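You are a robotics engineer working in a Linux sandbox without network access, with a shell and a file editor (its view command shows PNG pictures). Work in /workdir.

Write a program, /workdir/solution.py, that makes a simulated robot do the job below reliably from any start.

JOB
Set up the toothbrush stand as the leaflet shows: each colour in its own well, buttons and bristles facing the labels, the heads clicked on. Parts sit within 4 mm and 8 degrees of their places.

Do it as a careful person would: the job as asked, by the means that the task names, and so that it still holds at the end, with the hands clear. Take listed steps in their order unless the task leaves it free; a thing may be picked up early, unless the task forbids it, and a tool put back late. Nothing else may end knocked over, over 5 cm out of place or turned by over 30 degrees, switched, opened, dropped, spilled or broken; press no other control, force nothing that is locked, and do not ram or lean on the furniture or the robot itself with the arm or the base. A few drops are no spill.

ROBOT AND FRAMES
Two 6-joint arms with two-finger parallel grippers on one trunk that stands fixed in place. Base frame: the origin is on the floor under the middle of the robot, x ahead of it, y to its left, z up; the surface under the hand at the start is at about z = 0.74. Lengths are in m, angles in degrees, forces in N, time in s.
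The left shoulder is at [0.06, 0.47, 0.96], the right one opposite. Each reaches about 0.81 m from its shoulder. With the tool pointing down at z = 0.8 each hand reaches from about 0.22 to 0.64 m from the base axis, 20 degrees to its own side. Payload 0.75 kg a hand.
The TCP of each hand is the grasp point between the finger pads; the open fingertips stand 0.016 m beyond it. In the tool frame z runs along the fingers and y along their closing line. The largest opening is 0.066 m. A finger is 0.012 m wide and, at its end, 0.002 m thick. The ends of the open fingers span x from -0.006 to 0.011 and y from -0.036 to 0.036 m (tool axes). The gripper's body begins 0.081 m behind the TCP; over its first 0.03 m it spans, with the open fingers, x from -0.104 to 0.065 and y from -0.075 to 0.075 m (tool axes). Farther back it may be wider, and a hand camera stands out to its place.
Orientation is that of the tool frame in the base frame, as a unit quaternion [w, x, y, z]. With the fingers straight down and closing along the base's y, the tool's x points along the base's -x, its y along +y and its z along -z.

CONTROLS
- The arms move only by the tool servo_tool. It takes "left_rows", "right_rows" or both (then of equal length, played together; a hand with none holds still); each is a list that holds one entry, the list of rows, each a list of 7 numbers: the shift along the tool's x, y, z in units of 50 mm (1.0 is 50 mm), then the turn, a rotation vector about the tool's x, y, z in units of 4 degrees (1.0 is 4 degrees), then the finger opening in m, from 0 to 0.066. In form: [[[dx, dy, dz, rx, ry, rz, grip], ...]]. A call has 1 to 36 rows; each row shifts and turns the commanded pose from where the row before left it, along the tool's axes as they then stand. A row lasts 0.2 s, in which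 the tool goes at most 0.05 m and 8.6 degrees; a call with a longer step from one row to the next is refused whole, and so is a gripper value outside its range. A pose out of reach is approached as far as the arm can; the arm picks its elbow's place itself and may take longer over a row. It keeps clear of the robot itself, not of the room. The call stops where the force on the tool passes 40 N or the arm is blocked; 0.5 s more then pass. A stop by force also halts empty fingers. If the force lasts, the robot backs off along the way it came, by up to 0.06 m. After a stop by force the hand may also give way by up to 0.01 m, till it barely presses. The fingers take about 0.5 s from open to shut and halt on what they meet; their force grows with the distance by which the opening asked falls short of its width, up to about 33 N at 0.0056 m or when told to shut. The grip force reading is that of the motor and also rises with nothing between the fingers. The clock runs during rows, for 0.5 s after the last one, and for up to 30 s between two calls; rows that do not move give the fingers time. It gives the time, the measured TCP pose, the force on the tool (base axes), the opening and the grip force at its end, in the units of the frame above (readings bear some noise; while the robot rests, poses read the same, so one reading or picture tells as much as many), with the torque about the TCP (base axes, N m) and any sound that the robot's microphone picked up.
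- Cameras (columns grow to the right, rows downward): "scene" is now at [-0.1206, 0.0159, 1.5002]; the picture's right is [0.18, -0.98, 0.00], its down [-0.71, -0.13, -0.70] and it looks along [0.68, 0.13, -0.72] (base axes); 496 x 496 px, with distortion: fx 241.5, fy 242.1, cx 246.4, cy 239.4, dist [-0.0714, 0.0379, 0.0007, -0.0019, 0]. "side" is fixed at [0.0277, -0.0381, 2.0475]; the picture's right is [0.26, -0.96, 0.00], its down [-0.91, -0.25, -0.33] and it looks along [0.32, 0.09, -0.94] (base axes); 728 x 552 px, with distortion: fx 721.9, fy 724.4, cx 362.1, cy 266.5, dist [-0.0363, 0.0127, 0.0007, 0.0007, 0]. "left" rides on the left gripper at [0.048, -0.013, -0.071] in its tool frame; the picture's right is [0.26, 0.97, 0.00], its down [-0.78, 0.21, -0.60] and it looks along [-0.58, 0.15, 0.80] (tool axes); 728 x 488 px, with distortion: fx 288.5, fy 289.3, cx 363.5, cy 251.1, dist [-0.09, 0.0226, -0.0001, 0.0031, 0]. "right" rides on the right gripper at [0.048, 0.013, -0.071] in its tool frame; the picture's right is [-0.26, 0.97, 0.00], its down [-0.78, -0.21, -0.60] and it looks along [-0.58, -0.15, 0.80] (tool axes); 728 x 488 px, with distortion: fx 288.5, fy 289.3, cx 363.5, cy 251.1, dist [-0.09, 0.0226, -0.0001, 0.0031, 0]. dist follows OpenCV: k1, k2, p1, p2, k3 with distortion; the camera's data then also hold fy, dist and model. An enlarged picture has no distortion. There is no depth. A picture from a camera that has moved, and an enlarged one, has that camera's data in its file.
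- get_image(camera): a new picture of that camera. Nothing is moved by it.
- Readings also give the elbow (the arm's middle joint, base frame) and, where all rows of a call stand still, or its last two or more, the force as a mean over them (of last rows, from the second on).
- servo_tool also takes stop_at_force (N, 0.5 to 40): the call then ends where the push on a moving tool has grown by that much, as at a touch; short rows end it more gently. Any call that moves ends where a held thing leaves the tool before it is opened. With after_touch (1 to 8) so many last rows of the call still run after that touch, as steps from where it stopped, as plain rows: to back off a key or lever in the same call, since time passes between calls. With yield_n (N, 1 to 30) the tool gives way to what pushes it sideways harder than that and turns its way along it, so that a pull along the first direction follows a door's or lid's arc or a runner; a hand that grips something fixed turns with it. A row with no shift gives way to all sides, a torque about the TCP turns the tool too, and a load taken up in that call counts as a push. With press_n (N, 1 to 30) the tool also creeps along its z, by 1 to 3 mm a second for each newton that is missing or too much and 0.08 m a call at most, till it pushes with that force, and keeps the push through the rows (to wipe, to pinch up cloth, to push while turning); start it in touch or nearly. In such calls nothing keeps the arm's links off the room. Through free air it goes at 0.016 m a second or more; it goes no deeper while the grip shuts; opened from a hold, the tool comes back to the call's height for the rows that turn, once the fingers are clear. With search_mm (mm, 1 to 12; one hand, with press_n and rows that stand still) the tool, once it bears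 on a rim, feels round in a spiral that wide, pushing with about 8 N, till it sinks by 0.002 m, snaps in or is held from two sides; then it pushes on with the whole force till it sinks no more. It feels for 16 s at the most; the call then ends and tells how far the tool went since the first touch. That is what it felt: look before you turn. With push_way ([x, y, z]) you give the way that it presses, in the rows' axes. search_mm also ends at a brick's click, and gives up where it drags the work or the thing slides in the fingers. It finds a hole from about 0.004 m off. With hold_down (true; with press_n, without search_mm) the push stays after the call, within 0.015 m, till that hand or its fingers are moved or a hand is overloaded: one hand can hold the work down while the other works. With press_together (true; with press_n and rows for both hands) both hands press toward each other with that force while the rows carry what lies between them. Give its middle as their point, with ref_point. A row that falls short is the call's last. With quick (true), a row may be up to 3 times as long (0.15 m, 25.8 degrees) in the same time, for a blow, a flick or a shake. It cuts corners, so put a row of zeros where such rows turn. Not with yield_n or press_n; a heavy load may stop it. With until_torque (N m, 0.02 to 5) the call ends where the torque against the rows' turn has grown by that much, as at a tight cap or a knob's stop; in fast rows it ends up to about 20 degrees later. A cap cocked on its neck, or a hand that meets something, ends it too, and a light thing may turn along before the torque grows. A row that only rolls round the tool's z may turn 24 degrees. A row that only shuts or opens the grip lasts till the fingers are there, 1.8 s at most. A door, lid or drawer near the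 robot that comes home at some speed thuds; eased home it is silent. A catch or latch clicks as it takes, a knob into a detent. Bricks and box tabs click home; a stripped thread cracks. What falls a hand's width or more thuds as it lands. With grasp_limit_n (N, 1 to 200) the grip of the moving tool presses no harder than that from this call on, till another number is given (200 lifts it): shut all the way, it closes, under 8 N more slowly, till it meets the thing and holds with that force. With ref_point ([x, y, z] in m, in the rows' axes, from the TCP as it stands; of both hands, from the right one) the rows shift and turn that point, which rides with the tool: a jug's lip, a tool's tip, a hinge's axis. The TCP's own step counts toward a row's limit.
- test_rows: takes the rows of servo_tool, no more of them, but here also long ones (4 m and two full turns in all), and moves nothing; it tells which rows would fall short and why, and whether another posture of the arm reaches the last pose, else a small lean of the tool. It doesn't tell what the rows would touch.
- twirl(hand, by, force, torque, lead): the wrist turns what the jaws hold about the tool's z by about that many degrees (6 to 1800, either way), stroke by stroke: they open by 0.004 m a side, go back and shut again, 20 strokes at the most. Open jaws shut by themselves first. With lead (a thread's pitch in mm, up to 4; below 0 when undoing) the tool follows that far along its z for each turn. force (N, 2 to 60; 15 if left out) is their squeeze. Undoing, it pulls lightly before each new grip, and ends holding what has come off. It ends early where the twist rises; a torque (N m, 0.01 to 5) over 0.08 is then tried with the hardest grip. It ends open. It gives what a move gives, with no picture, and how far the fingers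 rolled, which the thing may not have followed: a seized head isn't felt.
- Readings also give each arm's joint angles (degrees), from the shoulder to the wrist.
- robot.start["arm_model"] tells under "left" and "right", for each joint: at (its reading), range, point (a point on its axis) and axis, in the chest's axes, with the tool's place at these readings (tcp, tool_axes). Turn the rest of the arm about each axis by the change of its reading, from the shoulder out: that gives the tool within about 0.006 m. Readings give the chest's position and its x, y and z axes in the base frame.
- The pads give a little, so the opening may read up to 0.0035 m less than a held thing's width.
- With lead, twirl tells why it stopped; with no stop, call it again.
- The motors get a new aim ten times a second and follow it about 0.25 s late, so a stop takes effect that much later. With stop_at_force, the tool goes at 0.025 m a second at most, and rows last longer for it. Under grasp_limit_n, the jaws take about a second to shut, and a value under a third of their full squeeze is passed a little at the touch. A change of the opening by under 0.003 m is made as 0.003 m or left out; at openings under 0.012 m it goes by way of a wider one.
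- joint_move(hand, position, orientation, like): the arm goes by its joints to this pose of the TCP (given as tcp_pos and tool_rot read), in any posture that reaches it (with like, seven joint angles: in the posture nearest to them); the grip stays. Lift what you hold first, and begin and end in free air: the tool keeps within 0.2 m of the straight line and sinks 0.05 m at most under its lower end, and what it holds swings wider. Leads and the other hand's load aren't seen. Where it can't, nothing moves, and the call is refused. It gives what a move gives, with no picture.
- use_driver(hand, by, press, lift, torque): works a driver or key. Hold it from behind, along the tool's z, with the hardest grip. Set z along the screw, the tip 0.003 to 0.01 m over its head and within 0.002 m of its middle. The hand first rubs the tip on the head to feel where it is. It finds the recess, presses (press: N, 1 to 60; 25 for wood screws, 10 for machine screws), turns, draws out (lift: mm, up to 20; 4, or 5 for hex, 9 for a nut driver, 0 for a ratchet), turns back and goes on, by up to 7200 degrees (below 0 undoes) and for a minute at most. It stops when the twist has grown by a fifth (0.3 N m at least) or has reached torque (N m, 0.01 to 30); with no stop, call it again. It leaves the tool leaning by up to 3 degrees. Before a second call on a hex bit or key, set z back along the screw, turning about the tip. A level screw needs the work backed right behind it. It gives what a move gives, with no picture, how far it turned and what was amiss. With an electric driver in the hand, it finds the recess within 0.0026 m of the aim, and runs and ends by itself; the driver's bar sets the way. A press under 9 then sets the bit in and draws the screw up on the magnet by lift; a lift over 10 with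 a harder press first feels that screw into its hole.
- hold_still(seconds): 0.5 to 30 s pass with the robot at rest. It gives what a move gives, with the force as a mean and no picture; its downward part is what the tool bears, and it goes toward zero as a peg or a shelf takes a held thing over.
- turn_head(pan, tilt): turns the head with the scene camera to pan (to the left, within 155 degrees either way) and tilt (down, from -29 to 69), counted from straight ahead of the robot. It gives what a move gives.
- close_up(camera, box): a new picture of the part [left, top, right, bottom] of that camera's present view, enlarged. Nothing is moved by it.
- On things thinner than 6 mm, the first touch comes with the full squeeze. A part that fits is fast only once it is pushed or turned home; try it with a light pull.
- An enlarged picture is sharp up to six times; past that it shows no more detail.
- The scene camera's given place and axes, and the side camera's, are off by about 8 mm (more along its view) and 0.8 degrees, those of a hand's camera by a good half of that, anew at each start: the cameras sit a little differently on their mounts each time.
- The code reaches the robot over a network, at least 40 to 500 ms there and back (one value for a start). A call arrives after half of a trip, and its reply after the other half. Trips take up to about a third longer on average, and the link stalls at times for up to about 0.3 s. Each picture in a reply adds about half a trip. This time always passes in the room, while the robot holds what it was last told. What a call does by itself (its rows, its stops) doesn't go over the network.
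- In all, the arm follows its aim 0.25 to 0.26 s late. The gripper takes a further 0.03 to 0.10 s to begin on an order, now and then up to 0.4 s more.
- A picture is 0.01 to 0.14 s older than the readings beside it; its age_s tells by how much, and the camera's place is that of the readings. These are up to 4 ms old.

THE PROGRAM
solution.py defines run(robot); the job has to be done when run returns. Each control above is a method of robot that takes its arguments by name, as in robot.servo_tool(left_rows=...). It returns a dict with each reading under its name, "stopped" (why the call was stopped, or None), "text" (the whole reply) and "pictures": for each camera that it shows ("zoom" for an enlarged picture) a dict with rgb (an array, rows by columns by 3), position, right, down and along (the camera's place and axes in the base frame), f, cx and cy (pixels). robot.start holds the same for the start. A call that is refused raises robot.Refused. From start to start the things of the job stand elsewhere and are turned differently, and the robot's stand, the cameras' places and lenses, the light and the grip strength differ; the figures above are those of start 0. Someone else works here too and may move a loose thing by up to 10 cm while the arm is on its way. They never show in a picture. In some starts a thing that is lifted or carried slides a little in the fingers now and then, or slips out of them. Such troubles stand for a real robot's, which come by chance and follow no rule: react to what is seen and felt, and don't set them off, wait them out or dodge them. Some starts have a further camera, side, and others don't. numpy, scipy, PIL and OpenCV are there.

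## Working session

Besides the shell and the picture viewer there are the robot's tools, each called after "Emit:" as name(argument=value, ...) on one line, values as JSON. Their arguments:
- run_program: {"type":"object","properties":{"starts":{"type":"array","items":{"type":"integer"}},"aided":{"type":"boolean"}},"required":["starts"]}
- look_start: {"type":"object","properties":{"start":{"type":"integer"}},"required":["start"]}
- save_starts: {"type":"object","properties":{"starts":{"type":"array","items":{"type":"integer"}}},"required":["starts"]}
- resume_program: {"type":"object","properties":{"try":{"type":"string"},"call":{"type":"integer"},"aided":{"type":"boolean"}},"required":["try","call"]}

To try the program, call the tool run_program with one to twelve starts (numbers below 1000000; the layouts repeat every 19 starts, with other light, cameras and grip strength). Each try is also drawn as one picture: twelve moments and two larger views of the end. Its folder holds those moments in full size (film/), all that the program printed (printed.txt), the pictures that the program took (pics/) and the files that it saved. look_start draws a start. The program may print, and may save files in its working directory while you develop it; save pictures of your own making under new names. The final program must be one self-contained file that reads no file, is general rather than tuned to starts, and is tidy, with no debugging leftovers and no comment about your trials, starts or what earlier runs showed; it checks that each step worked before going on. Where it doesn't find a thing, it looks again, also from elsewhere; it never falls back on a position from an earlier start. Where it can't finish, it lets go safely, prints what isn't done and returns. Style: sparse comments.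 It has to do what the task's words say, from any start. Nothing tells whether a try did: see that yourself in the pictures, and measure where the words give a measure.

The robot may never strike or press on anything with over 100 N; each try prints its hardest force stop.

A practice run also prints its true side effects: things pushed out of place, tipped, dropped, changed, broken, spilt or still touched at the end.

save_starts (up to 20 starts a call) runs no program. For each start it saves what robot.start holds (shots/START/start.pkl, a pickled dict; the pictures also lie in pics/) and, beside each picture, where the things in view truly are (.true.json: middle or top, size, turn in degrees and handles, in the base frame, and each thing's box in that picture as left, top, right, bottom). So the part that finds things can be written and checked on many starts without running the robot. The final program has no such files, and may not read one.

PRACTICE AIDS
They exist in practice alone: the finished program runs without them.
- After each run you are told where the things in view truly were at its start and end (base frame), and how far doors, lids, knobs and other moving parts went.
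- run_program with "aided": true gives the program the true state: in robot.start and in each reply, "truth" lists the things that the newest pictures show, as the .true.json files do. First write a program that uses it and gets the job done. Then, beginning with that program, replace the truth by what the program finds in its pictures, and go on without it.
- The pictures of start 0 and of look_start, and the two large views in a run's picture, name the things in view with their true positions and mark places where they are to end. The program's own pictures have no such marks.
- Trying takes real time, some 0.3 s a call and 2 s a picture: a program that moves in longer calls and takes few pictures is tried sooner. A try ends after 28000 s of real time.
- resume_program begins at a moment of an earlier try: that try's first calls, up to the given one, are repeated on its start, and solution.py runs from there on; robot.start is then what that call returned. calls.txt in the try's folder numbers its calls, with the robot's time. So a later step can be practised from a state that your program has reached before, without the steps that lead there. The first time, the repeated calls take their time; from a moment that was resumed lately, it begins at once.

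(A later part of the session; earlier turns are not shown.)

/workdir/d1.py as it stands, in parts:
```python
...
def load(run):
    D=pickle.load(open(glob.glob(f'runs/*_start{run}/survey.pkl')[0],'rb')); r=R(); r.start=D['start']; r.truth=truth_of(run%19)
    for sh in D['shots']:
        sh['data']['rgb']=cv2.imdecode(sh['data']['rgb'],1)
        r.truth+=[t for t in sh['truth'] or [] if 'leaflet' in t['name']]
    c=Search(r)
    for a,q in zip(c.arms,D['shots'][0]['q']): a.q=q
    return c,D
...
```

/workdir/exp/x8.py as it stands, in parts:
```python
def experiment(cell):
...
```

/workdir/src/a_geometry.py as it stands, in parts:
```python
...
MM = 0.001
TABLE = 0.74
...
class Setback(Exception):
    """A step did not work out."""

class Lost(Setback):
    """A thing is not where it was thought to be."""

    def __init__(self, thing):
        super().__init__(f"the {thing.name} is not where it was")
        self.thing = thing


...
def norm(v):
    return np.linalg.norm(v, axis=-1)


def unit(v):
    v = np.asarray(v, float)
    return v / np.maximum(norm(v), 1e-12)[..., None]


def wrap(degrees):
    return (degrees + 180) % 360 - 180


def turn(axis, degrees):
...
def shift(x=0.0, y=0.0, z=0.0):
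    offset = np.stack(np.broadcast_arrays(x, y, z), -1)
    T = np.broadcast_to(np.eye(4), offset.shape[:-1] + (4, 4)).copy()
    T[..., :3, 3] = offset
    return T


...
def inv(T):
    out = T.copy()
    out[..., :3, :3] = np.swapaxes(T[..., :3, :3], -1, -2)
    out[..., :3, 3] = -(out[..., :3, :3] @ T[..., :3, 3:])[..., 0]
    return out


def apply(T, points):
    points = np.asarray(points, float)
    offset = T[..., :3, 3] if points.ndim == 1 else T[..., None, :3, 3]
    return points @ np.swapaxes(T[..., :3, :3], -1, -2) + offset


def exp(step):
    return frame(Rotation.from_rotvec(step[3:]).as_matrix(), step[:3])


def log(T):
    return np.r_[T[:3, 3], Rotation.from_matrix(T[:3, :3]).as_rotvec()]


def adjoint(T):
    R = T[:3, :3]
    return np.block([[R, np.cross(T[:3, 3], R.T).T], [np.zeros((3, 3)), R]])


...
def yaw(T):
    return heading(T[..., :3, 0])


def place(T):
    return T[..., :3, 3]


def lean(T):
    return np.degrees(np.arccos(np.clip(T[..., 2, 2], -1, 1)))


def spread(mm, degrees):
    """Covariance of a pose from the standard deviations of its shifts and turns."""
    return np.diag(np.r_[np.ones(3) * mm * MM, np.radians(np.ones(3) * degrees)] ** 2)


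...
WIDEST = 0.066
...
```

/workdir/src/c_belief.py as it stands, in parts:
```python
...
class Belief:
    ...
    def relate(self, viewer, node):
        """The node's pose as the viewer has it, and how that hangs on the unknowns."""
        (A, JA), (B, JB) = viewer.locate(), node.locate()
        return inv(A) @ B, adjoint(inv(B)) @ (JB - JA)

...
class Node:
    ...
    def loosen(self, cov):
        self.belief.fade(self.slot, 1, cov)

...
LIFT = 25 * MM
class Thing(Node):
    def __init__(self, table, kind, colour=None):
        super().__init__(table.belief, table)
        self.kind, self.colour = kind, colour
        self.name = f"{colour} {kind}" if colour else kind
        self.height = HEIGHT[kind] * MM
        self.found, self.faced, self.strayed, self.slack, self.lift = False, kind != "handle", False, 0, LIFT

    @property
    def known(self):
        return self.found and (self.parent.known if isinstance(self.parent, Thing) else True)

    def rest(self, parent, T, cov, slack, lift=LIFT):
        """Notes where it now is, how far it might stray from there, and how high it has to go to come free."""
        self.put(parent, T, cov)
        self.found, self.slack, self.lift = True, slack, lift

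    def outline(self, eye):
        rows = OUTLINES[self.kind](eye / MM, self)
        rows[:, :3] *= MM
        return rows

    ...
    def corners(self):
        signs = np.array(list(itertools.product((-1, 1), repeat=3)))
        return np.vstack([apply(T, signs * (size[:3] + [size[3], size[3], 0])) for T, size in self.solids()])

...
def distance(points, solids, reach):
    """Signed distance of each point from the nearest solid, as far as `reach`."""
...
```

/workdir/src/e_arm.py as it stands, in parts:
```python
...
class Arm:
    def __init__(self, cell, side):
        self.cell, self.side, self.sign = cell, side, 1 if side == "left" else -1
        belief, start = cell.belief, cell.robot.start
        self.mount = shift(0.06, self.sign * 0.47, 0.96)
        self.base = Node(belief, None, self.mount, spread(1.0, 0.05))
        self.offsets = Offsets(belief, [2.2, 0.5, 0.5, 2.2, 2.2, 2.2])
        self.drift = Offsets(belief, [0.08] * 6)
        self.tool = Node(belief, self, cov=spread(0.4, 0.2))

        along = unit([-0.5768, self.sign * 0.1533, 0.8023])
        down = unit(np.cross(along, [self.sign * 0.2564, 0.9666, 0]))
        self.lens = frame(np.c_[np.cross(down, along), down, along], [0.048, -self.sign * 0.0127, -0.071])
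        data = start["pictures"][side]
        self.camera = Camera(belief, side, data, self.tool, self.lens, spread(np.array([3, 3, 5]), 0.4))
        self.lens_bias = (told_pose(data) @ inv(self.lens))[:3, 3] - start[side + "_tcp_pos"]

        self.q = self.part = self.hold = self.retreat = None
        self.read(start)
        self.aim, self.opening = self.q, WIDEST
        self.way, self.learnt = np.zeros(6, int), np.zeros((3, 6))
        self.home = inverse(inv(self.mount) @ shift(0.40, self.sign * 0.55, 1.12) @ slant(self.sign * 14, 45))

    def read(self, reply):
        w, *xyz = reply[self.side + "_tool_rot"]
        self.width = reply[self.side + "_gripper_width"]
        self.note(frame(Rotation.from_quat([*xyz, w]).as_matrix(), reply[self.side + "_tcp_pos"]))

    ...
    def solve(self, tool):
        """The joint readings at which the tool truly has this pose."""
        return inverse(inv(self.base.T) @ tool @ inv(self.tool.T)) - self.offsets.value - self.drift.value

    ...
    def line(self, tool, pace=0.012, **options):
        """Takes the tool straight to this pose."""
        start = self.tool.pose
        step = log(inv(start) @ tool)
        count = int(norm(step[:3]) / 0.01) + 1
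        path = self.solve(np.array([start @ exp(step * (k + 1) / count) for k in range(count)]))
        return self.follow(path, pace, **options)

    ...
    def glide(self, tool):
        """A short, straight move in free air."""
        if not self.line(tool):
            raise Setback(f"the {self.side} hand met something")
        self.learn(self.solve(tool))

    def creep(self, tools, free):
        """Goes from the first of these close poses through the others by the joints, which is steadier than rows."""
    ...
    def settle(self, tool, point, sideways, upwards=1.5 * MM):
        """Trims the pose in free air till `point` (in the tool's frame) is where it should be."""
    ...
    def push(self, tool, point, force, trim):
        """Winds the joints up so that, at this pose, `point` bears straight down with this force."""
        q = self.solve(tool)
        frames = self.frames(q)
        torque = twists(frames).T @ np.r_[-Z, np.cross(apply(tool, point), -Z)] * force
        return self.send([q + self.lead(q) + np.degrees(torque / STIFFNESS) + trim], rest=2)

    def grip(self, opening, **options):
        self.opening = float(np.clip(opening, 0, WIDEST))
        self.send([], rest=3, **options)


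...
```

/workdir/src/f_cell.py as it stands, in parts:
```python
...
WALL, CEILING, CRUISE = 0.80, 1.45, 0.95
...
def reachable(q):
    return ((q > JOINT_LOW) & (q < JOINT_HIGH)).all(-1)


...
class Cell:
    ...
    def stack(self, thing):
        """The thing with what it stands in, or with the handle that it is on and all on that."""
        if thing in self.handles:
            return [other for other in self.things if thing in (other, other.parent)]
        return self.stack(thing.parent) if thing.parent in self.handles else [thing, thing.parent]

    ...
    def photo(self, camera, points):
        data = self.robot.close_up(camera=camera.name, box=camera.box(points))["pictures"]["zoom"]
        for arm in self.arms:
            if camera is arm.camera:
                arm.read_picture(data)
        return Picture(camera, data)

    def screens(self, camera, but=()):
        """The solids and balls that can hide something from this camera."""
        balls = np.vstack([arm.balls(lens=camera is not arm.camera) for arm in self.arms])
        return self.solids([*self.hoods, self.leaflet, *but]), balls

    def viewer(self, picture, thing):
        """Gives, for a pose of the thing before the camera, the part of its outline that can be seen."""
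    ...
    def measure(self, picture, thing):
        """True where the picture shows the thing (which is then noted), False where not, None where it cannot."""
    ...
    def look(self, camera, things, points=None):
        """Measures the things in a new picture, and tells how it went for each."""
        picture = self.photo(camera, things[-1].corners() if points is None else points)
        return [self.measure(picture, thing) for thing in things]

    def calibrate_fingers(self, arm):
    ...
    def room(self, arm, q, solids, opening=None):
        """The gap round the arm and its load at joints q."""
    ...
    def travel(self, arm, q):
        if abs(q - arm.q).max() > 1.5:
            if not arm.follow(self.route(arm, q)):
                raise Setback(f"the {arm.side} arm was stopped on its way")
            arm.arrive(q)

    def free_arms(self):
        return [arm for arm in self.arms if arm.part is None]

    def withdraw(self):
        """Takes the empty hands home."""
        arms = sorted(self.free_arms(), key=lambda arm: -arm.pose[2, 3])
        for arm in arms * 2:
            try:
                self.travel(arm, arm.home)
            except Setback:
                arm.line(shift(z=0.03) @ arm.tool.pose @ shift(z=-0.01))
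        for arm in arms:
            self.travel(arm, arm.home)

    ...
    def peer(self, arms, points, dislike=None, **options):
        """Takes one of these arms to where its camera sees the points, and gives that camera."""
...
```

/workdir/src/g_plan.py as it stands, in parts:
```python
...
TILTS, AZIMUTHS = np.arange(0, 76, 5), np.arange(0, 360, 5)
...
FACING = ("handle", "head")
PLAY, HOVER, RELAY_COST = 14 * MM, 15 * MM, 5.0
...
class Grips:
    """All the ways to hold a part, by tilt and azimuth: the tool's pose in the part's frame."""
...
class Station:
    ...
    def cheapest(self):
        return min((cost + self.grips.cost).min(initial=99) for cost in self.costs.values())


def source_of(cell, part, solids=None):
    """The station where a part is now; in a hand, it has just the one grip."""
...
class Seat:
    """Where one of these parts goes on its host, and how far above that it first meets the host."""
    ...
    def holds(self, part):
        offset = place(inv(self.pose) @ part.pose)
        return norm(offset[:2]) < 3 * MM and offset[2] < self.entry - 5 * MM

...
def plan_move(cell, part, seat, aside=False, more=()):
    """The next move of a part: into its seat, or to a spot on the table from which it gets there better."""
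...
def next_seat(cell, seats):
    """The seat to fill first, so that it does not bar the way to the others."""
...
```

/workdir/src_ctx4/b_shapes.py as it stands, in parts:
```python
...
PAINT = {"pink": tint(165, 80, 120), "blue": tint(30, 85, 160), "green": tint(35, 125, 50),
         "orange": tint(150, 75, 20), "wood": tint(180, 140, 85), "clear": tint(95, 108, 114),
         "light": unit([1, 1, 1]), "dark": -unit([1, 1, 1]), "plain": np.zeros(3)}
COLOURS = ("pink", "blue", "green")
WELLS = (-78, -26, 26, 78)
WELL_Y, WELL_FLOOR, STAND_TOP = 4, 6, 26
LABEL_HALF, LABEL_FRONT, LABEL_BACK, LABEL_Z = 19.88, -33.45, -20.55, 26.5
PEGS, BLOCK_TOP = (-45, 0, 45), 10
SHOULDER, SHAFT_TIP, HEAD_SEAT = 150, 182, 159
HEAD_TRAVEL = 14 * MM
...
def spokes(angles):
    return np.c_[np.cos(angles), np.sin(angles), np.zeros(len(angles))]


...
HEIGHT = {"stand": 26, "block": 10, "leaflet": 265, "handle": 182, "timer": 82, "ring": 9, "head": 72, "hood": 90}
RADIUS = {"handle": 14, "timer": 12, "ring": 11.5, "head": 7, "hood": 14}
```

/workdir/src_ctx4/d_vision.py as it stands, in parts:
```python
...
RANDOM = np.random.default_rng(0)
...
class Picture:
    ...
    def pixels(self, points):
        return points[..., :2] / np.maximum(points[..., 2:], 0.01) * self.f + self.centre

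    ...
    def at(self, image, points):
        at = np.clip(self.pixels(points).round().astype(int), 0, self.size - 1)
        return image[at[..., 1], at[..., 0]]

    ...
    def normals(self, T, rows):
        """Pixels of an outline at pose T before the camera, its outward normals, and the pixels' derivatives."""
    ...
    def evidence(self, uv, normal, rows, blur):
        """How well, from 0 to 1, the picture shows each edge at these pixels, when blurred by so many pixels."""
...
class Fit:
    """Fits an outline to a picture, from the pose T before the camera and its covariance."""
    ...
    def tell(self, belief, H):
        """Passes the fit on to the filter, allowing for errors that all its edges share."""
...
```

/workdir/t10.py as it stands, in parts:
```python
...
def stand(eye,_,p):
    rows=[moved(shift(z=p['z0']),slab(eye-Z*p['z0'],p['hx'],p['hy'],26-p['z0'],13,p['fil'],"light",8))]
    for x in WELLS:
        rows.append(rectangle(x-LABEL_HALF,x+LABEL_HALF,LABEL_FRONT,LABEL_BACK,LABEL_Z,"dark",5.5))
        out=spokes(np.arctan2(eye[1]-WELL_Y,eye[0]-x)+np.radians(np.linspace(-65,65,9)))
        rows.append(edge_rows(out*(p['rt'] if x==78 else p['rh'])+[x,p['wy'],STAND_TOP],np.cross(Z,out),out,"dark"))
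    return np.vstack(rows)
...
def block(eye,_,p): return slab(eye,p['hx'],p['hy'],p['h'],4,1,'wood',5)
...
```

```bash
cd /workdir && cat > src/h_search.py <<'E'


# ---------------------------------------------------------------- finding things

WORKTOP = (0.19, 0.85), (-0.5, 0.76)
STRIPS = (-0.5, -0.06), (-0.06, 0.34), (0.34, 0.76)
IN_SEAT = spread(np.array([1.5, 1.5, 7]), np.array([2, 2, 10]))
PEG_LIFT = 25 * MM
# For each kind: the step of the search (mm), the yaws to try, its paint, and points (mm) that show that paint.
SEARCH = {
    "leaflet": (12, range(-125, -54, 4), "light", [(x, -96 + 0.53 * z, z) for x in (-200, 200) for z in (9, 130, 250)]),
    "stand": (5, range(0, 360, 6), "light", [(x, y, 26) for x in (-104, -52, 0, 52, 104) for y in (-8, 28)]),
    "block": (4, range(0, 180, 6), "wood", [(x, y, 10) for x in (-62, -22, 22, 62) for y in (-14, 14)]),
    "handle": (2.5, [0], None, [(0, 0, z) for z in (45, 55, 65, 75, 85)]),
    "timer": (2.5, [0], "orange", [(0, 0, z) for z in (6, 12, 76, 82)]),
    "ring": (2, [0], None, [(x, y, 8) for x in (-6.5, 6.5) for y in (-6.5, 6.5)]),
    "head": (2, range(0, 360, 45), "light", [(0, 0, z) for z in (6, 14, 22, 30)]),
    "hood": (2.5, [0], "clear", [(0, 0, z) for z in (15, 30, 45, 60, 75)]),
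}


def table_grid(step):
    x, y = np.meshgrid(*(np.arange(*span, step) for span in WORKTOP))
    return np.c_[x.ravel(), y.ravel(), np.full(x.size, TABLE)]


GRID = table_grid(0.02)


def around(points, pad, height):
    """Corners of the space over the table round these points."""
    low, high = np.min(points, 0)[:2] - pad, np.max(points, 0)[:2] + pad
    return np.array(list(itertools.product(*zip(low, high), (TABLE, TABLE + height))))


def on_table(pose, mm, degrees):
    """Covariance of a thing that can slide, turn and roll on the table."""
    up = np.outer(pose[2, :3], pose[2, :3])
    cov = spread(0.1, 0.05) if pose[2, 2] > 0.9 else spread(0.5, 1)
    cov[:3, :3] += (mm * MM) ** 2 * (np.eye(3) - up)
    cov[3:, 3:] += np.radians(degrees) ** 2 * (up + np.outer(Z, Z)) / 2
    return cov


def bearings(thing):
    """The ways a thing may stand on the table, and those it may lie in once it has strayed."""
    ways = list(turn(2, np.array(SEARCH[thing.kind][1], float)))
    if thing.strayed and thing.kind in RADIUS:
        for roll in (0, 90, 180, 270) if thing.kind == "head" else (0,):
            lying = shift(z=RADIUS[thing.kind] * MM) @ turn(1, 90) @ turn(2, roll) @ shift(z=-thing.height / 2)
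            ways += list(turn(2, np.arange(0, 360, min(0.8 / thing.height, 20))) @ lying)
    return ways


def unlike(directions):
    """Dislike of views from these directions."""
    return lambda ways: 4 * np.max([np.zeros(len(ways)), *(ways @ way for way in directions)], 0) ** 6


def way_to(camera, thing):
    return unit(place(camera.pose) - apply(thing.pose, Z * thing.height / 2))


class Search(Cell):
    def __init__(self, robot):
        super().__init__(robot)
        self.doubt, self.refuted, self.labels = {}, [], np.zeros((3, 3))
        for thing in self.things:
            self.wonder(thing)

    def wonder(self, thing):
        """Starts a search: for each place on the table, how likely the thing is there."""
        reach = np.min([norm((GRID - place(arm.mount))[:, :2]) for arm in self.arms], 0)
        self.doubt[thing] = np.where((reach < 0.75) & (GRID[:, 0] < 0.72), 0.1, 0.02)
        if thing.strayed:
            self.doubt[thing] += 3 * np.exp(-(norm((GRID - place(thing.pose))[:, :2]) / 0.13) ** 2)

    def lose(self, thing):
        self.refuted.append((thing.kind, place(thing.pose)))
        thing.put(self.table, thing.pose, 0)
        thing.found, thing.faced, thing.strayed = False, thing.kind != "handle", True
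        self.wonder(thing)
        for head in self.heads:
            if thing is self.block and head.parent is thing:
                self.lose(head)

    def unexplained(self, picture, but=()):
        """The pixels that show neither an arm nor a known thing."""
        mask, view = np.zeros(picture.size[::-1], np.uint8), inv(picture.camera.pose)
        mask[3:-3, 3:-3] = 1
        out = spokes(np.radians(np.arange(15, 360, 30)))
        for T, size in self.solids(but)[1:]:
            section = np.sign(out) * size[:3] + out * (size[3] + 2 * MM)
            points = apply(view @ T, np.vstack([section + way * Z * (size[2] + 2 * MM) for way in (-1, 1)]))
            if points[:, 2].min() > 0.02:
                cv2.fillConvexPoly(mask, cv2.convexHull(picture.pixels(points).astype(np.int32)), 0)
        balls = self.screens(picture.camera)[1]
        for centre, radius in zip(apply(view, balls[:, :3]), balls[:, 3]):
            if centre[2] > max(0.3 * norm(centre), radius):
                size = int(picture.f * radius / centre[2]) + 4
                cv2.circle(mask, picture.pixels(centre).astype(int).tolist(), size, 0, -1)
        return mask > 0

    def vacant(self, grid):
        """Which places on the table are neither taken nor behind the leaflet."""
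        x, y, _ = apply(inv(self.leaflet.pose), grid).T
        behind = self.leaflet.known & (abs(x) < 0.21) & (y > -0.1)
        return ~behind & (distance(grid + 4 * MM * Z, self.solids(), 0.02) > 4 * MM)

    def scan(self, picture, thing):
        """Poses on the table at which the picture looks like the thing, as (score, pose)."""
        step, _, paint, marks = SEARCH[thing.kind]
        view, grid = inv(picture.camera.pose), table_grid(step * MM)
        grid = grid[picture.holds(picture.pixels(apply(view, grid)))]
        grid = grid[self.vacant(grid)]
        for kind, position in self.refuted:
            if kind == thing.kind and picture.camera is self.camera:
                grid = grid[norm(grid - position) > 15 * MM]
        if not len(grid):
            return []
        free = self.unexplained(picture, [self.leaflet] * (thing.kind in ("handle", "timer")))
        table = np.median(picture.at(picture.image, apply(view, grid[::7])), 0)
        painted = (picture.image - table) @ PAINT[paint or thing.colour] / table.mean()
        painted = free & (painted > (0.028 if paint == "clear" else 0.15))
        found, seen = [], apply(view, grid)
        for bearing in bearings(thing):
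            offsets = apply(bearing, np.array(marks) * MM) @ view[:3, :3].T
            likely = grid[picture.at(painted, seen[:, None] + offsets).mean(1) > 0.45]
            patches = np.round(likely[:, :2] / 0.07) @ [1, 100]
            for patch in np.unique(patches):
                places = likely[patches == patch]
                centre = places.mean(0)
                T = view @ shift(*centre) @ bearing
                rows = thing.outline(place(inv(T)))
                rows = rows[RANDOM.permutation(len(rows))[:70]]
                points = apply(T, rows[:, :3]) + ((places - centre) @ view[:3, :3].T)[:, None]
                blur = 0.6 * step * MM * picture.f / norm(place(T))
                shown = picture.evidence(picture.pixels(points), picture.normals(T, rows)[1], rows, blur)
                counted = picture.at(free, points)
                scores = (shown * counted).sum(1) / np.maximum(counted.sum(1), 0.65 * len(rows))
                found.append((scores.max(), shift(*places[scores.argmax()]) @ bearing))
        return found

    def find(self, thing, pictures):
        """Notes the thing where one of these pictures shows it on the table."""
        guesses = [(score, pose, picture) for picture in pictures
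                   for score, pose in self.scan(picture, thing) if score > 0.42]
        before, best, step = thing.pose, (0, None, None), SEARCH[thing.kind][0]
        for score, pose, picture in sorted(guesses, key=lambda guess: -guess[0])[:6]:
            thing.put(self.table, pose, 0)
            cov = on_table(pose, 0.7 * step, 5) + spread(0.5, 0.7)
            ray = unit(apply(inv(pose), place(picture.camera.pose)))
            cov[:3, :3] += np.outer(ray, ray) * (12 * MM) ** 2
            thing.found = True
            fit = Fit(picture, self.viewer(picture, thing), inv(picture.camera.pose) @ pose, cov)
            thing.found = False
            if fit.quality > 0.65 and fit.count > 16:
                best = max(best, (fit.quality + 0.5 * score, pose, fit), key=lambda option: option[0])
        _, pose, fit = best
        if fit is None:
            thing.put(self.table, before, 0)
        else:
            thing.rest(self.table, pose, on_table(pose, 40, 15), on_table(pose, 6, 12))
            fit.tell(self.belief, self.belief.relate(fit.picture.camera, thing)[1])

    def find_heads(self, camera):
        """Notes the heads that stand on the block's pegs."""
        picture = self.photo(camera, around(self.block.corners(), 0.01, 0.085))
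        for peg in shift(np.array(PEGS) * MM, 0, BLOCK_TOP * MM):
            missing = [head for head in self.heads if not head.found]
            if not missing or any(head.parent is self.block and norm(place(head.T - peg)) < 0.02 for head in self.heads):
                continue
            head, before = missing[0], missing[0].pose
            head.rest(self.block, peg, 0, IN_SEAT, PEG_LIFT)
            angle = self.front(picture, head)[0]
            square = abs(wrap(2 * angle)) < 40
            angle = 180 * round(angle / 180) if square else angle
            head.put(self.block, peg @ turn(2, angle), spread(np.array([0.5, 0.5, 0.2]), [0.3, 0.3, 1 if square else 6]))
            if not self.measure(picture, head):
                head.put(self.table, before, 0)
                head.found = False

    def front(self, picture, part):
        """The turn that brings a handle's button or a head's bristles to where the picture shows them,
        by how much that beats the other turns, and by how much it beats none."""
        start, faced, scores, angles = part.T, part.faced, [], np.arange(0, 360, 6)
        part.faced = True
        for angle in angles:
            part.T = start @ turn(2, angle)
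            T = inv(picture.camera.pose) @ part.pose
            rows = self.viewer(picture, part)(T)
            uv, normal, _ = picture.normals(T, rows)
            scores.append((picture.evidence(uv, normal, rows, 0.8 * MM * picture.f / norm(place(T))) - 0.3).sum())
        part.T, part.faced = start, faced
        return wrap(angles[np.argmax(scores)]), max(scores) - np.median(scores), max(scores) - scores[0]

    def turn_about(self, part, angle):
        A, slot, P = adjoint(turn(2, -angle)), part.slot, self.belief.P
        part.T = part.T @ turn(2, angle)
        P[slot] = A @ P[slot]
        P[:, slot] = P[:, slot] @ A.T
        part.slack = A @ part.slack @ A.T
        part.loosen(spread(0, 5 * Z))

    def view_button(self, handle, side, tried=()):
        """Brings a hand's camera before this side of a handle."""
        points = apply(handle.pose, np.array([(x, 0, z) for x in (-10, 10) for z in (85, 110, 140)]) * MM)
        return self.peer(self.free_arms(), points, lambda ways: unlike(tried)(ways) + 7 * (1 - ways @ side), but=[handle])

    def face(self, handle):
        """Finds a handle's button, looking from one side after the other."""
        side, tried = -X if lean(handle.pose) < 45 else Z, []
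        for attempt in range(6):
            camera = self.view_button(handle, side, tried)
            picture = self.photo(camera, handle.corners())
            if not self.measure(picture, handle):
                raise Lost(handle)
            angle, gain, _ = self.front(picture, handle)
            if gain > 6:
                self.turn_about(handle, angle)
                handle.faced = bool(gain > 10 or attempt > 0)
                if handle.faced and self.measure(picture, handle):
                    return
                handle.faced, side = False, -handle.pose[:3, 1]
            else:
                tried.append(way_to(camera, handle))
                side = -0.3 * np.mean(tried, 0) * [1, 1, 0]
        raise Setback(f"the {handle.name} does not show its button")

    def comb(self, pictures):
        """Searches these pictures for whatever is missing."""
        for thing in self.things:
            if thing is self.heads[0] and self.block.found and not all(head.found for head in self.heads):
                self.find_heads(pictures[0].camera)
            if not thing.found and (thing.kind != "head" or thing.strayed):
                self.find(thing, pictures)
        for picture in pictures:
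            points = apply(inv(picture.camera.pose), GRID + 5 * MM * Z)
            seen = picture.holds(picture.pixels(points)) & picture.at(self.unexplained(picture), points)
            for doubt in self.doubt.values():
                doubt[seen] *= 0.3 if picture.camera is self.camera else 0.1

    def seek(self, things, looks=8):
        """Looks for the missing ones of these things: from the head, then with the hands where they may be hidden."""
        if all(thing.found for thing in things):
            return
        self.comb([self.photo(self.camera, around([(0.19, y0), (0.76, y1)], 0, 0.19)) for y0, y1 in STRIPS])
        near, tried = norm(GRID[:, None, :2] - GRID[:, :2]) < 0.09, []
        for _ in range(looks):
            missing = [thing for thing in things if not thing.found]
            if not missing:
                break
            doubt = self.doubt[missing[0]] * self.vacant(GRID)
            patch = near[(near @ doubt ** 2).argmax()]
            places = GRID[patch & (doubt >= 0.5 * doubt[patch].max())] + 5 * MM * Z
            camera = self.peer(self.free_arms(), places, unlike(tried[-1:]), near=0.28, floor=CRUISE)
            tried.append(unit(place(camera.pose) - places.mean(0)))
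            self.comb([self.photo(camera, around(places, 0.05, missing[0].height))])
            self.doubt[missing[0]][patch] *= 0.5
        self.withdraw()

    def absent(self, picture, thing):
        fits = (self.fit(picture, thing, thing.slack * share)[0] for share in (0.03, 0.3))
        return all(len(fit.rows) >= 20 and fit.quality < 0.5 for fit in fits)

    def loose_things(self):
        return [thing for thing in self.things[1:] if thing.found and thing.parent is self.table]

    def patrol(self):
        """Checks from the head that what stands on the table is still there."""
        things = self.loose_things()
        picture = self.photo(self.camera, np.vstack([thing.corners() for thing in things]))
        for thing in things:
            if self.absent(picture, thing) and self.absent(self.photo(self.camera, thing.corners()), thing):
                self.lose(thing)

    def read_labels(self, picture):
        marks = [[(x + dx, y, LABEL_Z) for dx in range(-18, 19, 3) for y in (-32, -27, -22)] for x in WELLS[:3]]
        points = apply(inv(picture.camera.pose) @ self.stand.pose, np.array(marks) * MM)
        self.labels += picture.at(picture.image, points).mean(1) @ np.array([PAINT[c] for c in COLOURS]).T

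    def calibrate(self, arm):
        """Learns how an arm and its camera truly stand, from its fingers and from views of the stand."""
        for opening in (0.04, 0.03, 0.05):
            arm.grip(opening)
            if self.calibrate_fingers(arm):
                break
        tried, good = [], 0
        while good < 3 and len(tried) < 6:
            camera = self.peer([arm], self.stand.corners(), unlike(tried), near=0.42 - 0.05 * good,
                               floor=CRUISE + (0.02 if good else 0.05))
            tried.append(way_to(camera, self.stand))
            picture = self.photo(camera, around(self.stand.corners(), 0.005 if good else 0.04, 0.03))
            if self.measure(picture, self.stand):
                good += 1
                self.read_labels(picture)
                picture = self.photo(camera, around(self.stand.corners(), 0.2, 0.1))
                for thing in self.loose_things()[1:]:
                    self.measure(picture, thing)
                self.comb([picture])
        self.withdraw()
        if not good:
            raise Lost(self.stand)
        arm.calibrated = True
E
cat > src/i_hands.py <<'E'


# ---------------------------------------------------------------- taking and putting

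class Hands(Search):
    def confirm(self, arm, part, wide):
        """Measures the part, and what stands near it, from the hand that is about to take it."""
        points = around(part.corners(), 0.08, part.height) if wide else part.corners()
        picture = self.photo(arm.camera, points)
        for thing in self.loose_things() * wide:
            if thing is not part and distance(place(part.pose), thing.solids(), 0.2) < 0.12:
                if self.measure(picture, thing) is False:
                    raise Lost(thing)
        seen = self.measure(picture, part)
        if part.kind in FACING and not wide:
            angle, gain, lead = self.front(picture, part)
            if abs(angle) > 15 and min(gain, lead) > 7:
                self.turn_about(part, angle)
                self.measure(picture, part)
                raise Setback(f"the {part.name} faces another way")
        if seen is False or not (seen or wide):
            raise Lost(part)

    def take(self, move):
        arm, part, grips = move.arm, move.part, Grips(move.part)
        hold, back = grips.poses[move.grip], grips.backs[move.grip]
        arm.grip(grips.width + PLAY)
        afar = arm.solve(shift(z=0.03) @ part.pose @ back @ shift(z=-0.06))
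        if reachable(afar) and self.room(arm, afar, self.solids()) > 0.015:
            self.travel(arm, afar)
            self.confirm(arm, part, True)
        self.travel(arm, arm.solve(part.pose @ back))
        self.confirm(arm, part, False)
        solids = self.solids(self.stack(part))
        if self.room(arm, arm.solve(part.pose @ hold), solids) < 0:
            raise Setback(f"the {part.name} is too close to something")
        arm.glide(part.pose @ back)
        arm.glide(part.pose @ hold)
        arm.settle(part.pose @ hold, grips.pad, 0.9 * MM, 1.2 * MM)
        arm.grip(0, grasp_limit_n=grips.squeeze)
        arm.hold, arm.retreat = move.grip, inv(hold) @ back
        if abs(arm.width - grips.width + 1.3 * MM) > 2.5 * MM:
            self.let_go(arm, part)
            raise Lost(part)
        T, A, lift = inv(arm.tool.pose) @ part.pose, adjoint(hold @ shift(*grips.pad)), part.lift
        T = shift(y=-apply(T @ hold, grips.pad)[1]) @ T
        if part.parent is not self.table:
            part.parent.loosen(part.parent.slack * 0.05)
        part.rest(arm.tool, T, A @ spread(np.array([1.5, 0.3, 1]), np.array([1.5, 2.5, 1.5])) @ A.T,
                  A @ spread(np.array([4, 0.3, 4]), np.array([3, 10, 3])) @ A.T)
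        arm.part = part
        if not move.seat.holds(part):
            arm.line(shift(z=lift) @ arm.tool.pose)

    def let_go(self, arm, part):
        arm.part = None
        arm.grip(Grips(part).width + PLAY)
        arm.line(arm.tool.pose @ arm.retreat)

    def beneath(self, seat, part):
        """What shows where the seat is."""
        if seat.host in self.handles:
            return [thing for thing in self.stack(seat.host) if thing is not part]
        return [seat.host] * (seat.host is self.stand)

    def sight(self, arm, seat):
        """Measures the held part against its seat, from its own hand and from the other."""
        part = arm.part
        things = [*self.beneath(seat, part), part]
        near = place(part.pose) + np.array(list(itertools.product((-0.03, 0.03), (-0.03, 0.03), (-0.025, 0.015))))
        points, own = np.vstack([near, part.corners(), place(seat.pose)]), unit(place(arm.camera.pose - part.pose))
        first = self.look(arm.camera, things, points)
        camera = self.peer([self.other(arm)], near, lambda ways: 3 * (ways @ own) ** 2, but=things)
        second = self.look(camera, things, points)
        if seat.host is not self.table and True not in first[:-1] + second[:-1]:
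            if self.look(camera, [self.stand]) == [False]:
                raise Lost(self.stand)
        if not (first[-1] or second[-1]):
            raise Setback(f"the {part.name} is not in the hand as it should be")
        return camera

    def insert(self, arm, seat, T):
        """Lowers the held part into its seat, and gives the camera that watches it."""
        part, host, entry, camera = arm.part, seat.host, seat.entry, self.camera
        end = HEAD_TRAVEL if part.kind == "head" and host is not self.table else -0.5 * MM

        def above(height):
            return shift(z=height) @ host.pose @ T @ inv(part.T)

        def offset():
            return inv(host.pose @ T) @ part.pose

        def sinks(height):
            return arm.line(above(height), 0.008) and offset()[2, 3] < height + 4 * MM

        for _ in range(4):
            if not seat.holds(part):
                self.travel(arm, arm.solve(above(entry + HOVER)))
                part.loosen(part.slack * 0.01)
                camera = self.sight(arm, seat)
                arm.glide(above(entry + 10 * MM))
                arm.creep(above(entry + np.linspace(10, 2.5, 4) * MM), True)
                arm.settle(above(entry + 2.5 * MM), place(part.T), 0.9 * MM)
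                arm.creep(above(np.arange(entry + 2.5 * MM, max(entry - 6 * MM, end), -2 * MM)), False)
            start = max(offset()[2, 3], end + MM)
            if all(sinks(height) for height in np.linspace(start, min(start, end), 2 + int((start - end) / 0.02))[1:]):
                self.look(arm.camera, [part])
                if norm(offset()[:2, 3]) < 3.5 * MM and offset()[2, 3] < end + 4 * MM and lean(offset()) < 5:
                    return camera
            arm.line(shift(z=entry + HOVER - offset()[2, 3]) @ arm.tool.pose)
            if host is not self.table:
                host.loosen(host.slack * 0.02)
        raise Setback(f"the {part.name} does not go in")

    def click_on(self, arm, seat, T):
        """Presses the held head straight down, harder and harder, till it clicks."""
        part, trim = arm.part, np.zeros(6)
        self.clicked = False

        def level():
            return shift(z=(part.pose - seat.pose)[2, 3]) @ seat.host.pose @ T @ inv(part.T)

        for force in (*range(3, 28, 3), 28, 30, 32):
            pushed = arm.push(level(), place(part.T), force, trim)
            trim += 0.6 * (arm.solve(level()) - arm.q)
            if self.clicked or not pushed:
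                break
        arm.push(level(), place(part.T), 0, 0)

    def put(self, move):
        """Puts the held part where the move says, lets go and measures how it sits."""
        arm, part, seat, T = move.arm, move.part, move.seat, move.T
        if seat.host in self.handles and part.kind == "head":
            T = T @ turn(2, np.clip(wrap(yaw(self.stand.pose) - yaw(seat.host.pose)), -2, 2))
        camera = self.insert(arm, seat, T)
        if seat.host in self.handles and part.kind == "head":
            self.click_on(arm, seat, T)
        held = inv(seat.pose) @ part.pose
        if seat.host is self.table:
            T = seat.T @ shift(*held[:2, 3]) @ turn(2, yaw(held))
            part.rest(self.table, T, on_table(T, 2, 2), on_table(T, 6, 12))
        else:
            seat.host.loosen(seat.host.slack * 0.01)
            part.rest(seat.host, seat.T @ turn(2, yaw(held)), spread(np.array([0.4, 0.4, 0.5]), np.array([0.5, 0.5, 1.5])),
                      IN_SEAT, seat.entry + HOVER)
        self.let_go(arm, part)
        things = [*self.beneath(seat, part), part]
        seen = self.look(arm.camera, things)[-1]
        if part.kind == "handle":
            self.withdraw()
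            camera = self.view_button(part, -part.pose[:3, 1])
        if not (self.look(camera, things)[-1] or seen):
            raise Lost(part)
E
cat > src/j_job.py <<'E'


# ---------------------------------------------------------------- the job

PATIENCE = 30


class Job(Hands):
    def __init__(self, robot):
        super().__init__(robot)
        self.stages, self.errand, self.cleared = [], None, set()

    def rise(self):
        for arm in self.arms:
            up = shift(z=max(1.12 - arm.tool.pose[2, 3], 0)) @ arm.tool.pose
            arm.line(shift(*place(arm.mount - up) * [0.15, 0.15, 0]) @ up, 0.03)

    def survey(self):
        """Finds the things, calibrates the arms and lays out the seats in the leaflet's order."""
        self.withdraw()
        if not self.leaflet.found:
            self.find(self.leaflet, [self.photo(self.camera, around([(0.19, -0.4), (0.9, 0.6)], 0, 0.19))])
        self.need([self.stand])
        for arm in self.arms:
            if not arm.calibrated:
                self.calibrate(arm)
        self.seek(self.things)
        wells = max(itertools.permutations(range(3)), key=lambda order: self.labels[order, range(3)].sum())
        self.stages = [
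            [Seat([self.timer], self.stand, (WELLS[3], WELL_Y, TIMER_FLOOR), STAND_TOP - TIMER_FLOOR)],
            [Seat([handle], self.stand, (WELLS[well], WELL_Y, WELL_FLOOR), STAND_TOP - WELL_FLOOR)
             for handle, well in zip(self.handles, wells)],
            [Seat([ring], handle, (0, 0, SHOULDER), SHAFT_TIP - SHOULDER)
             for ring, handle in zip(self.rings, self.handles)],
            [Seat(self.heads, handle, (0, 0, HEAD_SEAT), SHAFT_TIP - HEAD_SEAT) for handle in self.handles],
            [Seat(self.hoods, handle, (0, 0, SHOULDER), HEAD_SEAT + HEIGHT["head"] + 1 - SHOULDER)
             for handle in self.handles],
        ]

    def seats(self):
        return [seat for stage in self.stages for seat in stage]

    def need(self, things):
        """Makes sure that one of these things is known."""
        if not any(thing.found for thing in things):
            for thing in things:
                self.wonder(thing)
            self.seek(things)
        if not any(thing.found for thing in things):
            raise Missing(f"no {things[0].name} was found")
        return [thing for thing in things if thing.found]

    def sits_right(self, seat, part):
        offset = inv(seat.T) @ part.T
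        askew = abs(wrap(yaw(part.pose) - yaw(self.stand.pose))) if part.kind in FACING else 0
        return norm(offset[:2, 3]) < 3 * MM and abs(offset[2, 3]) < 2.5 * MM and lean(offset) < 5 and askew < 5

    def make_way(self):
        """A move that brings a part out from behind the stand before the handles wall it in, if one is needed."""
        full = [solid for seat in self.seats() for solid in seat.solids()]
        for part in self.rings + self.hoods:
            if part.found and part not in self.cleared:
                now, later = (source_of(self, part, self.solids([part, *self.handles]) + more).cheapest()
                              for more in ([], full))
                if later > max(now + 5, 12):
                    seat = next(seat for seat in self.seats() if part in seat.parts)
                    return part, seat, True, full
                self.cleared.add(part)
        return None

    def unblock(self, part):
        """A move that takes away the nearest neighbour of a part that cannot be gripped."""
        others = [other for other in self.parts if other is not part and other in self.loose_things()]
        for other in sorted(others, key=lambda other: norm(place(other.pose - part.pose)))[:2]:
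            seat = next(seat for seat in self.seats() if other in seat.parts)
            if norm(place(other.pose - part.pose)) < 0.15 and np.isfinite(plan_move(self, other, seat, True).cost):
                return other, seat, True, ()
        raise Setback(f"the {part.name} cannot be gripped")

    def next_move(self):
        """Plans the next move in the leaflet's order."""
        if len(self.free_arms()) < 2:
            return plan_move(self, *self.errand)
        seats = next([seat for seat in stage if not seat.part] for stage in self.stages
                     if not all(seat.part for seat in stage))
        self.errand = self.make_way() if seats == self.stages[1] else None
        if self.errand:
            self.cleared.add(self.errand[0])
            return plan_move(self, *self.errand)
        begun = [(seat, [part]) for seat in seats for part in seat.parts if part.found and part.parent is seat.host]
        seat, parts = begun[0] if begun else (next_seat(self, seats), None)
        parts = parts or self.need([part for part in seat.parts if part.parent in (self.table, self.block)])
        for part in parts:
            if not part.faced:
                self.face(part)
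                self.withdraw()
        move = min((plan_move(self, part, seat) for part in parts), key=lambda option: option.cost)
        self.errand = (move.part, seat, False, ()) if np.isfinite(move.cost) else self.unblock(move.part)
        return move if np.isfinite(move.cost) else plan_move(self, *self.errand)

    def advance(self):
        self.withdraw()
        self.patrol()
        self.seek([thing for thing in self.things if thing.strayed and self.doubt[thing].max() > 1])
        self.need([self.stand])
        move = self.next_move()
        arm, part, seat = move.arm, move.part, move.seat
        if not np.isfinite(move.cost):
            raise Setback(f"there is no way to move the {part.name}")
        hold = Grips(part).poses[move.grip]
        try:
            if arm.part is None:
                tool = part.pose @ hold
                self.take(move)
            tool = seat.host.pose @ move.T @ hold
            self.put(move)
        except Setback as trouble:
            if not isinstance(trouble, Lost):
                self.shunned.append((arm, tool))
            raise
        if seat.host is not self.table:
            part.tries += 1
            if self.sits_right(seat, part) or part.tries > 2:
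                seat.part = part

    def work(self):
        self.rise()
        setbacks = 0
        while setbacks < PATIENCE and not (self.stages and all(seat.part for seat in self.seats())):
            try:
                self.advance() if self.stages else self.survey()
            except (Setback, self.robot.Refused) as trouble:
                print("Setback:", trouble)
                setbacks += PATIENCE / 3 if isinstance(trouble, Missing) else 1
                if isinstance(trouble, Lost):
                    self.lose(trouble.thing)

    def finish(self):
        """Leaves both hands empty and clear, and tells what is not done."""
        for arm in self.arms:
            if arm.part is not None:
                arm.line(shift(z=min(TABLE + HOVER - arm.part.corners()[:, 2].min(), 0)) @ arm.tool.pose, stop_at_force=8)
                self.let_go(arm, arm.part)
        try:
            self.withdraw()
        except Setback:
            self.rise()
        left = [f"{seat.parts[0].name} on the {seat.host.name}" for seat in self.seats()
                if not (seat.part and self.sits_right(seat, seat.part))]
        print("Not done: " + ", ".join(left) if left else "Done." if self.stages else "Not done: anything.")


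def run(robot):
    job = Job(robot)
    try:
        job.work()
    finally:
        job.finish()
E
python3 - <<'E'
def sub(path, old, new, count=1):
    s=open(path).read(); assert old in s, (path, old[:60]); open(path,'w').write(s.replace(old,new,count))
sub('/workdir/src/a_geometry.py','''class Lost(Setback):''','''class Missing(Setback):
    """A search came to nothing."""


class Lost(Setback):''')
sub('/workdir/src/b_shapes.py','WELL_Y, WELL_FLOOR, STAND_TOP = 4, 6, 26','WELL_Y, WELL_FLOOR, TIMER_FLOOR, STAND_TOP = 4, 6, 10, 26')
sub('/workdir/src/c_belief.py','''        self.found, self.faced, self.strayed, self.slack, self.lift = False, kind != "handle", False, 0, LIFT
''','''        self.found, self.faced, self.strayed = False, kind != "handle", False
        self.slack, self.lift, self.tries = 0, LIFT, 0
''')
sub('/workdir/src/e_arm.py','self.aim, self.opening = self.q, WIDEST','self.aim, self.opening, self.calibrated = self.q, WIDEST, False')
E
cat > dev.py <<'E'

# ================================================================ development only
import pickle, time, traceback, builtins
np.set_printoptions(precision=1, suppress=True, linewidth=200)
LOGFILE = open('log.txt', 'w') if 'OFFLINE' not in globals() else None
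def say(*a):
    builtins.print(*a, file=LOGFILE, flush=True)
def print(*a):
    builtins.print(*a)
    if LOGFILE: say(*a)
SHOTS = []
def overlay(picture):
    if not hasattr(picture, 'draw'):
        picture.draw = np.clip(picture.image * 1.25, 0, 255).astype(np.uint8); picture.lines = 0
    return picture.draw
FITS = []; LAST = []
_fit = Cell.fit
def dev_fit(self, picture, thing, slack=0):
    fit, H = _fit(self, picture, thing, slack); LAST.append(fit); return fit, H
Cell.fit = dev_fit
_tell = Fit.tell
def dev_tell(self, belief, H): self.told = True; LAST.append(self); _tell(self, belief, H)
Fit.tell = dev_tell
def draw(cell, picture, thing, fit, k):
    if hasattr(fit, 'miss') and LOGFILE:
        im = overlay(picture); uv = picture.pixels(apply(fit.T, fit.rows[:, :3]))
        for p, m in zip(uv, fit.miss): cv2.circle(im, tuple(int(v) for v in p * 8), 11, (0, 255, 0) if abs(m) < 1.2 else (255, 0, 0), -1, cv2.LINE_AA, 3)
        picture.lines += 1
        cv2.putText(im, f'{picture.file} {picture.camera.name} {thing.name} q{fit.quality:.2f} n{len(fit.rows)} s{fit.surprise:.0f} k{k}', (3, 16 + 14 * picture.lines), 0, .5, (255, 255, 0), 1)
        cv2.imwrite(f'o{picture.file:03d}.jpg', im[..., ::-1], [cv2.IMWRITE_JPEG_QUALITY, 80])
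def err(cell, thing):
    e = true_error(cell, thing); return '' if e is None else f' true{e}'
_measure = Cell.measure
def dev_measure(self, picture, thing):
    LAST.clear(); before = thing.pose; r = _measure(self, picture, thing); k = ([i for i, f in enumerate(LAST) if hasattr(f, 'told')] + [0])[0]; fit = LAST[k]
    draw(self, picture, thing, fit, k)
    if len(fit.rows) >= 14:
        say(f"    m {picture.file} {picture.camera.name} {thing.name}: { {True: '', False: 'NO ', None: 'UNSURE '}[r]}q{fit.quality:.2f} s{fit.surprise:.0f} n{len(fit.rows)}" + f" LOOSE{k}" * (k > 0) + f" d{norm((thing.pose - before)[:3, 3]) * 1e3:.1f}" + err(self, thing))
    return r
Cell.measure = dev_measure
_find = Search.find
def dev_find(self, thing, pictures):
    LAST.clear(); t0 = time.process_time(); _find(self, thing, pictures)
    if thing.found: draw(self, LAST[-1].picture, thing, LAST[-1], 9)
    say(f'    f {pictures[0].file} {pictures[0].camera.name} {thing.name}:', f'q{LAST[-1].quality:.2f} n{len(LAST[-1].rows)} at {thing.pose[:3, 3] * 1e3} lean {lean(thing.pose):.0f}' + err(self, thing) if thing.found else 'missing', f'{time.process_time() - t0:.0f}s')
Search.find = dev_find
_front = Search.front
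def dev_front(self, picture, part):
    r = _front(self, picture, part); say('    front', picture.file, part.name, np.array(r)); return r
Search.front = dev_front
_lose = Search.lose
def dev_lose(self, thing):
    print('  LOSE', thing.name, 'call', self.robot.n, 'pic', self.robot.photos - 1); _lose(self, thing)
Search.lose = dev_lose
def dev6(T):
    v = log(T); return np.r_[v[:3] * 1e3, np.degrees(v[3:])]
def traced(cls, name):
    inner = getattr(cls, name)
    def f(self, *a, **k):
        r = inner(self, *a, **k); cell = self.cell; seat = getattr(cell, 'aiming', None)
        if seat is not None and self.part is not None:
            d = dev6(inv(seat[0].host.pose @ seat[1]) @ self.part.pose)
            say('      ', name, d.round(1), *([a[2], np.array(cell.robot.last[self.side + '_force']), a[3]] if name == 'push' else []))
        return r
    setattr(cls, name, f)
for _n in ('line', 'settle', 'push', 'creep'): traced(Arm, _n)
_insert = Hands.insert
def dev_insert(self, arm, seat, T):
    self.aiming = seat, T; return _insert(self, arm, seat, T)
Hands.insert = dev_insert
_take = Hands.take
def dev_take(self, move):
    self.aiming = None; say(f'TAKE {move.part.name} {move.arm.side} tilt {TILTS[move.grip[0]]} cost {move.cost:.1f} call {self.robot.n} t {self.robot.time:.0f}', 'RELAY' * (move.seat.host is self.table)); _take(self, move); say('    width', move.arm.width)
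Hands.take = dev_take
_put = Hands.put
def dev_put(self, move):
    _put(self, move); part = move.part; self.aiming = None
    say('  PUT', part.name, dev6(inv(move.T) @ part.T), f'askew {wrap(yaw(part.pose) - yaw(self.stand.pose)):.1f}' * (part.kind in FACING), err(self, part), 'click' * (part.kind == 'head' and self.clicked))
Hands.put = dev_put
_advance = Job.advance
def dev_advance(self):
    checkpoint(self); _advance(self)
Job.advance = dev_advance
class Saver(pickle.Pickler):
    def reducer_override(self, obj):
        if type(obj).__name__ in globals() and type(obj) is globals()[type(obj).__name__] and not isinstance(obj, Rotation):
            return getattr, (Maker, type(obj).__name__), obj.__dict__
        return NotImplemented
    def persistent_id(self, obj): return 'maker' if obj is Maker else None
class _Maker:
    def __getattr__(self, name): return object.__new__(globals()[name])
Maker = _Maker()
class Loader(pickle.Unpickler):
    def persistent_load(self, pid): return Maker
def checkpoint(cell):
    if not LOGFILE: return
    robot, cell.robot, cell.aiming = cell.robot, None, None
    try:
        with open(f'state{robot.n:04d}.pkl', 'wb') as f: Saver(f).dump((cell, robot.truth, robot.n))
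    except Exception as e: print('checkpoint failed', e)
    finally: cell.robot = robot
def restore(path, robot):
    cell, truth, n = Loader(open(path, 'rb')).load(); cell.robot = robot; robot.n = n; robot.truth = truth; cell.rise = lambda: None; return cell
class Spy:
    def __init__(s, robot): s._r = robot; s.start = robot.start; s.Refused = robot.Refused; s.n = s.photos = 0; s.truth = robot.start.get('truth', []); s.time = 0
    def __getattr__(s, name):
        def f(**kw):
            try: r = getattr(s._r, name)(**kw)
            except s.Refused as e: say('  REFUSED', s.n, name, str(e)[:200]); raise
            s.n += 1; s.photos += name == 'close_up'; s.last = r; s.time = r.get('time_s', s.time)
            if r.get('truth'): s.truth = r['truth']
            if r.get('stopped'): print('  STOP', s.n, r['stopped'][:150])
            odd = [l for l in r['text'].split('\n') if not l.startswith(('left', 'right', 'chest', 'head', 'time_s', 'stopped', 'stops so far'))]
            if odd and (name != 'close_up' or 'heard' in r['text']): say('  TEXT', s.n, [l[:160] for l in odd])
            return r
        return f
_photo = Cell.photo
def dev_photo(self, camera, points):
    p = _photo(self, camera, points); p.file = self.robot.photos - 1; return p
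Cell.photo = dev_photo
TRUE_NAME = dict(stand='toothbrush stand', leaflet='toothbrush stand leaflet', block='peg block', timer='sand timer', head='brush head', hood='brush hood', handle='%s brush handle', ring='%s ring')
def true_poses(truth, thing):
    name = TRUE_NAME[thing.kind] % thing.colour if thing.colour else TRUE_NAME[thing.kind]
    return [shift(*t['centre'][:2], t['foot_top_z'][0]) @ turn(2, t['yaw']) @ shift(y=.001 * (thing.kind == 'head')) for t in truth if t['name'] == name]
def true_error(cell, thing):
    c = true_poses(cell.robot.truth, thing)
    if not c: return None
    T = min(c, key=lambda T: norm(T[:3, 3] - thing.pose[:3, 3]))
    return np.r_[(thing.pose[:3, 3] - T[:3, 3]) * 1e3, wrap(yaw(thing.pose) - yaw(T)) * (thing.kind in ('stand', 'block', 'head', 'handle'))].round(1)
def seed(cell, truth):
    for thing in cell.things:
        c = true_poses(truth, thing); k = [t for t in cell.things if t.name == thing.name].index(thing)
        if k < len(c):
            thing.rest(cell.table, c[k], spread(np.array([3, 3, .2]), np.array([.05, .05, 1.5])), on_table(c[k], 6, 12)); thing.faced = True
        else: print('not in truth', thing.name)
def sd(cell, a, b):
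    T, H = cell.belief.relate(a, b); s = np.sqrt(np.diag(H @ cell.belief.P @ H.T)); return np.r_[s[:3] * 1e3, np.degrees(s[3:])]
def run(robot):
    cell = restore(RESUME, Spy(robot)) if 'RESUME' in globals() else Job(Spy(robot)); t0 = time.time()
    try:
        if 'experiment' in globals(): experiment(cell)
        else: cell.work(); cell.finish()
    except Exception: print(traceback.format_exc()[-1500:])
    finally: print('real', round(time.time() - t0), 'cpu', round(time.process_time()), 'calls', cell.robot.n, 'pics', cell.robot.photos, 'sim', round(cell.robot.time))
E
./build.sh dev.py; ls -la runs/024_start21 runs/024_start21/pics | head -40; du -sh runs; df -h /workdir | tail -1
```

```text
2053 solution.py
runs/024_start21:
total 10048
drwxr-xr-x  4 agent agent    4096 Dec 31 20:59 .
drwxr-xr-x 34 agent agent    4096 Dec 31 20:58 ..
-rw-r--r--  1 agent agent     629 Jan  1  1970 calls.txt
drwxr-xr-x  2 agent agent    4096 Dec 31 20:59 film
-rw-r--r--  1 agent agent 1042760 Jan  1  1970 film.png
-rw-r--r--  1 agent agent       5 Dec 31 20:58 fits.pkl
drwxr-xr-x  2 agent agent    4096 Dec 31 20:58 pics
-rw-r--r--  1 agent agent      14 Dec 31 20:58 printed.txt
-rw-r--r--  1 agent agent   66868 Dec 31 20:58 solution.py
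-rw-r--r--  1 agent agent 9141041 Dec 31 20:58 survey.pkl
-rw-r--r--  1 agent agent       5 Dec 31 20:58 trace.pkl

runs/024_start21/pics:
total 8124
drwxr-xr-x 2 agent agent   4096 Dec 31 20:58 .
drwxr-xr-x 4 agent agent   4096 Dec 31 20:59 ..
-rw-r--r-- 1 agent agent    273 Jan  1  1970 000_left.json
-rw-r--r-- 1 agent agent 432338 Jan  1  1970 000_left.png
-rw-r--r-- 1 agent agent    277 Jan  1  1970 000_right.json
-rw-r--r-- 1 agent agent 535642 Jan  1  1970 000_right.png
-rw-r--r-- 1 agent agent    278 Jan  1  1970 000_scene.json
-rw-r--r-- 1 agent agent 375975 Jan  1  1970 000_scene.png
-rw-r--r-- 1 agent agent    275 Jan  1  1970 000_side.json
-rw-r--r-- 1 agent agent 592206 Jan  1  1970 000_side.png
-rw-r--r-- 1 agent agent    199 Jan  1  1970 010_zoom.json
-rw-r--r-- 1 agent agent 384422 Jan  1  1970 010_zoom.png
-rw-r--r-- 1 agent agent    199 Jan  1  1970 011_zoom.json
-rw-r--r-- 1 agent agent 349416 Jan  1  1970 011_zoom.png
-rw-r--r-- 1 agent agent    199 Jan  1  1970 012_zoom.json
-rw-r--r-- 1 agent agent 367004 Jan  1  1970 012_zoom.png
-rw-r--r-- 1 agent agent    199 Jan  1  1970 013_zoom.json
-rw-r--r-- 1 agent agent 366042 Jan  1  1970 013_zoom.png
-rw-r--r-- 1 agent agent    200 Jan  1  1970 014_zoom.json
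-rw-r--r-- 1 agent agent 337763 Jan  1  1970 014_zoom.png
-rw-r--r-- 1 agent agent    201 Jan  1  1970 015_zoom.json
-rw-r--r-- 1 agent agent 337448 Jan  1  1970 015_zoom.png
-rw-r--r-- 1 agent agent    200 Jan  1  1970 016_zoom.json
-rw-r--r-- 1 agent agent 339690 Jan  1  1970 016_zoom.png
648M	runs
/dev/vda        252G  2.3G   79G   3% /
```

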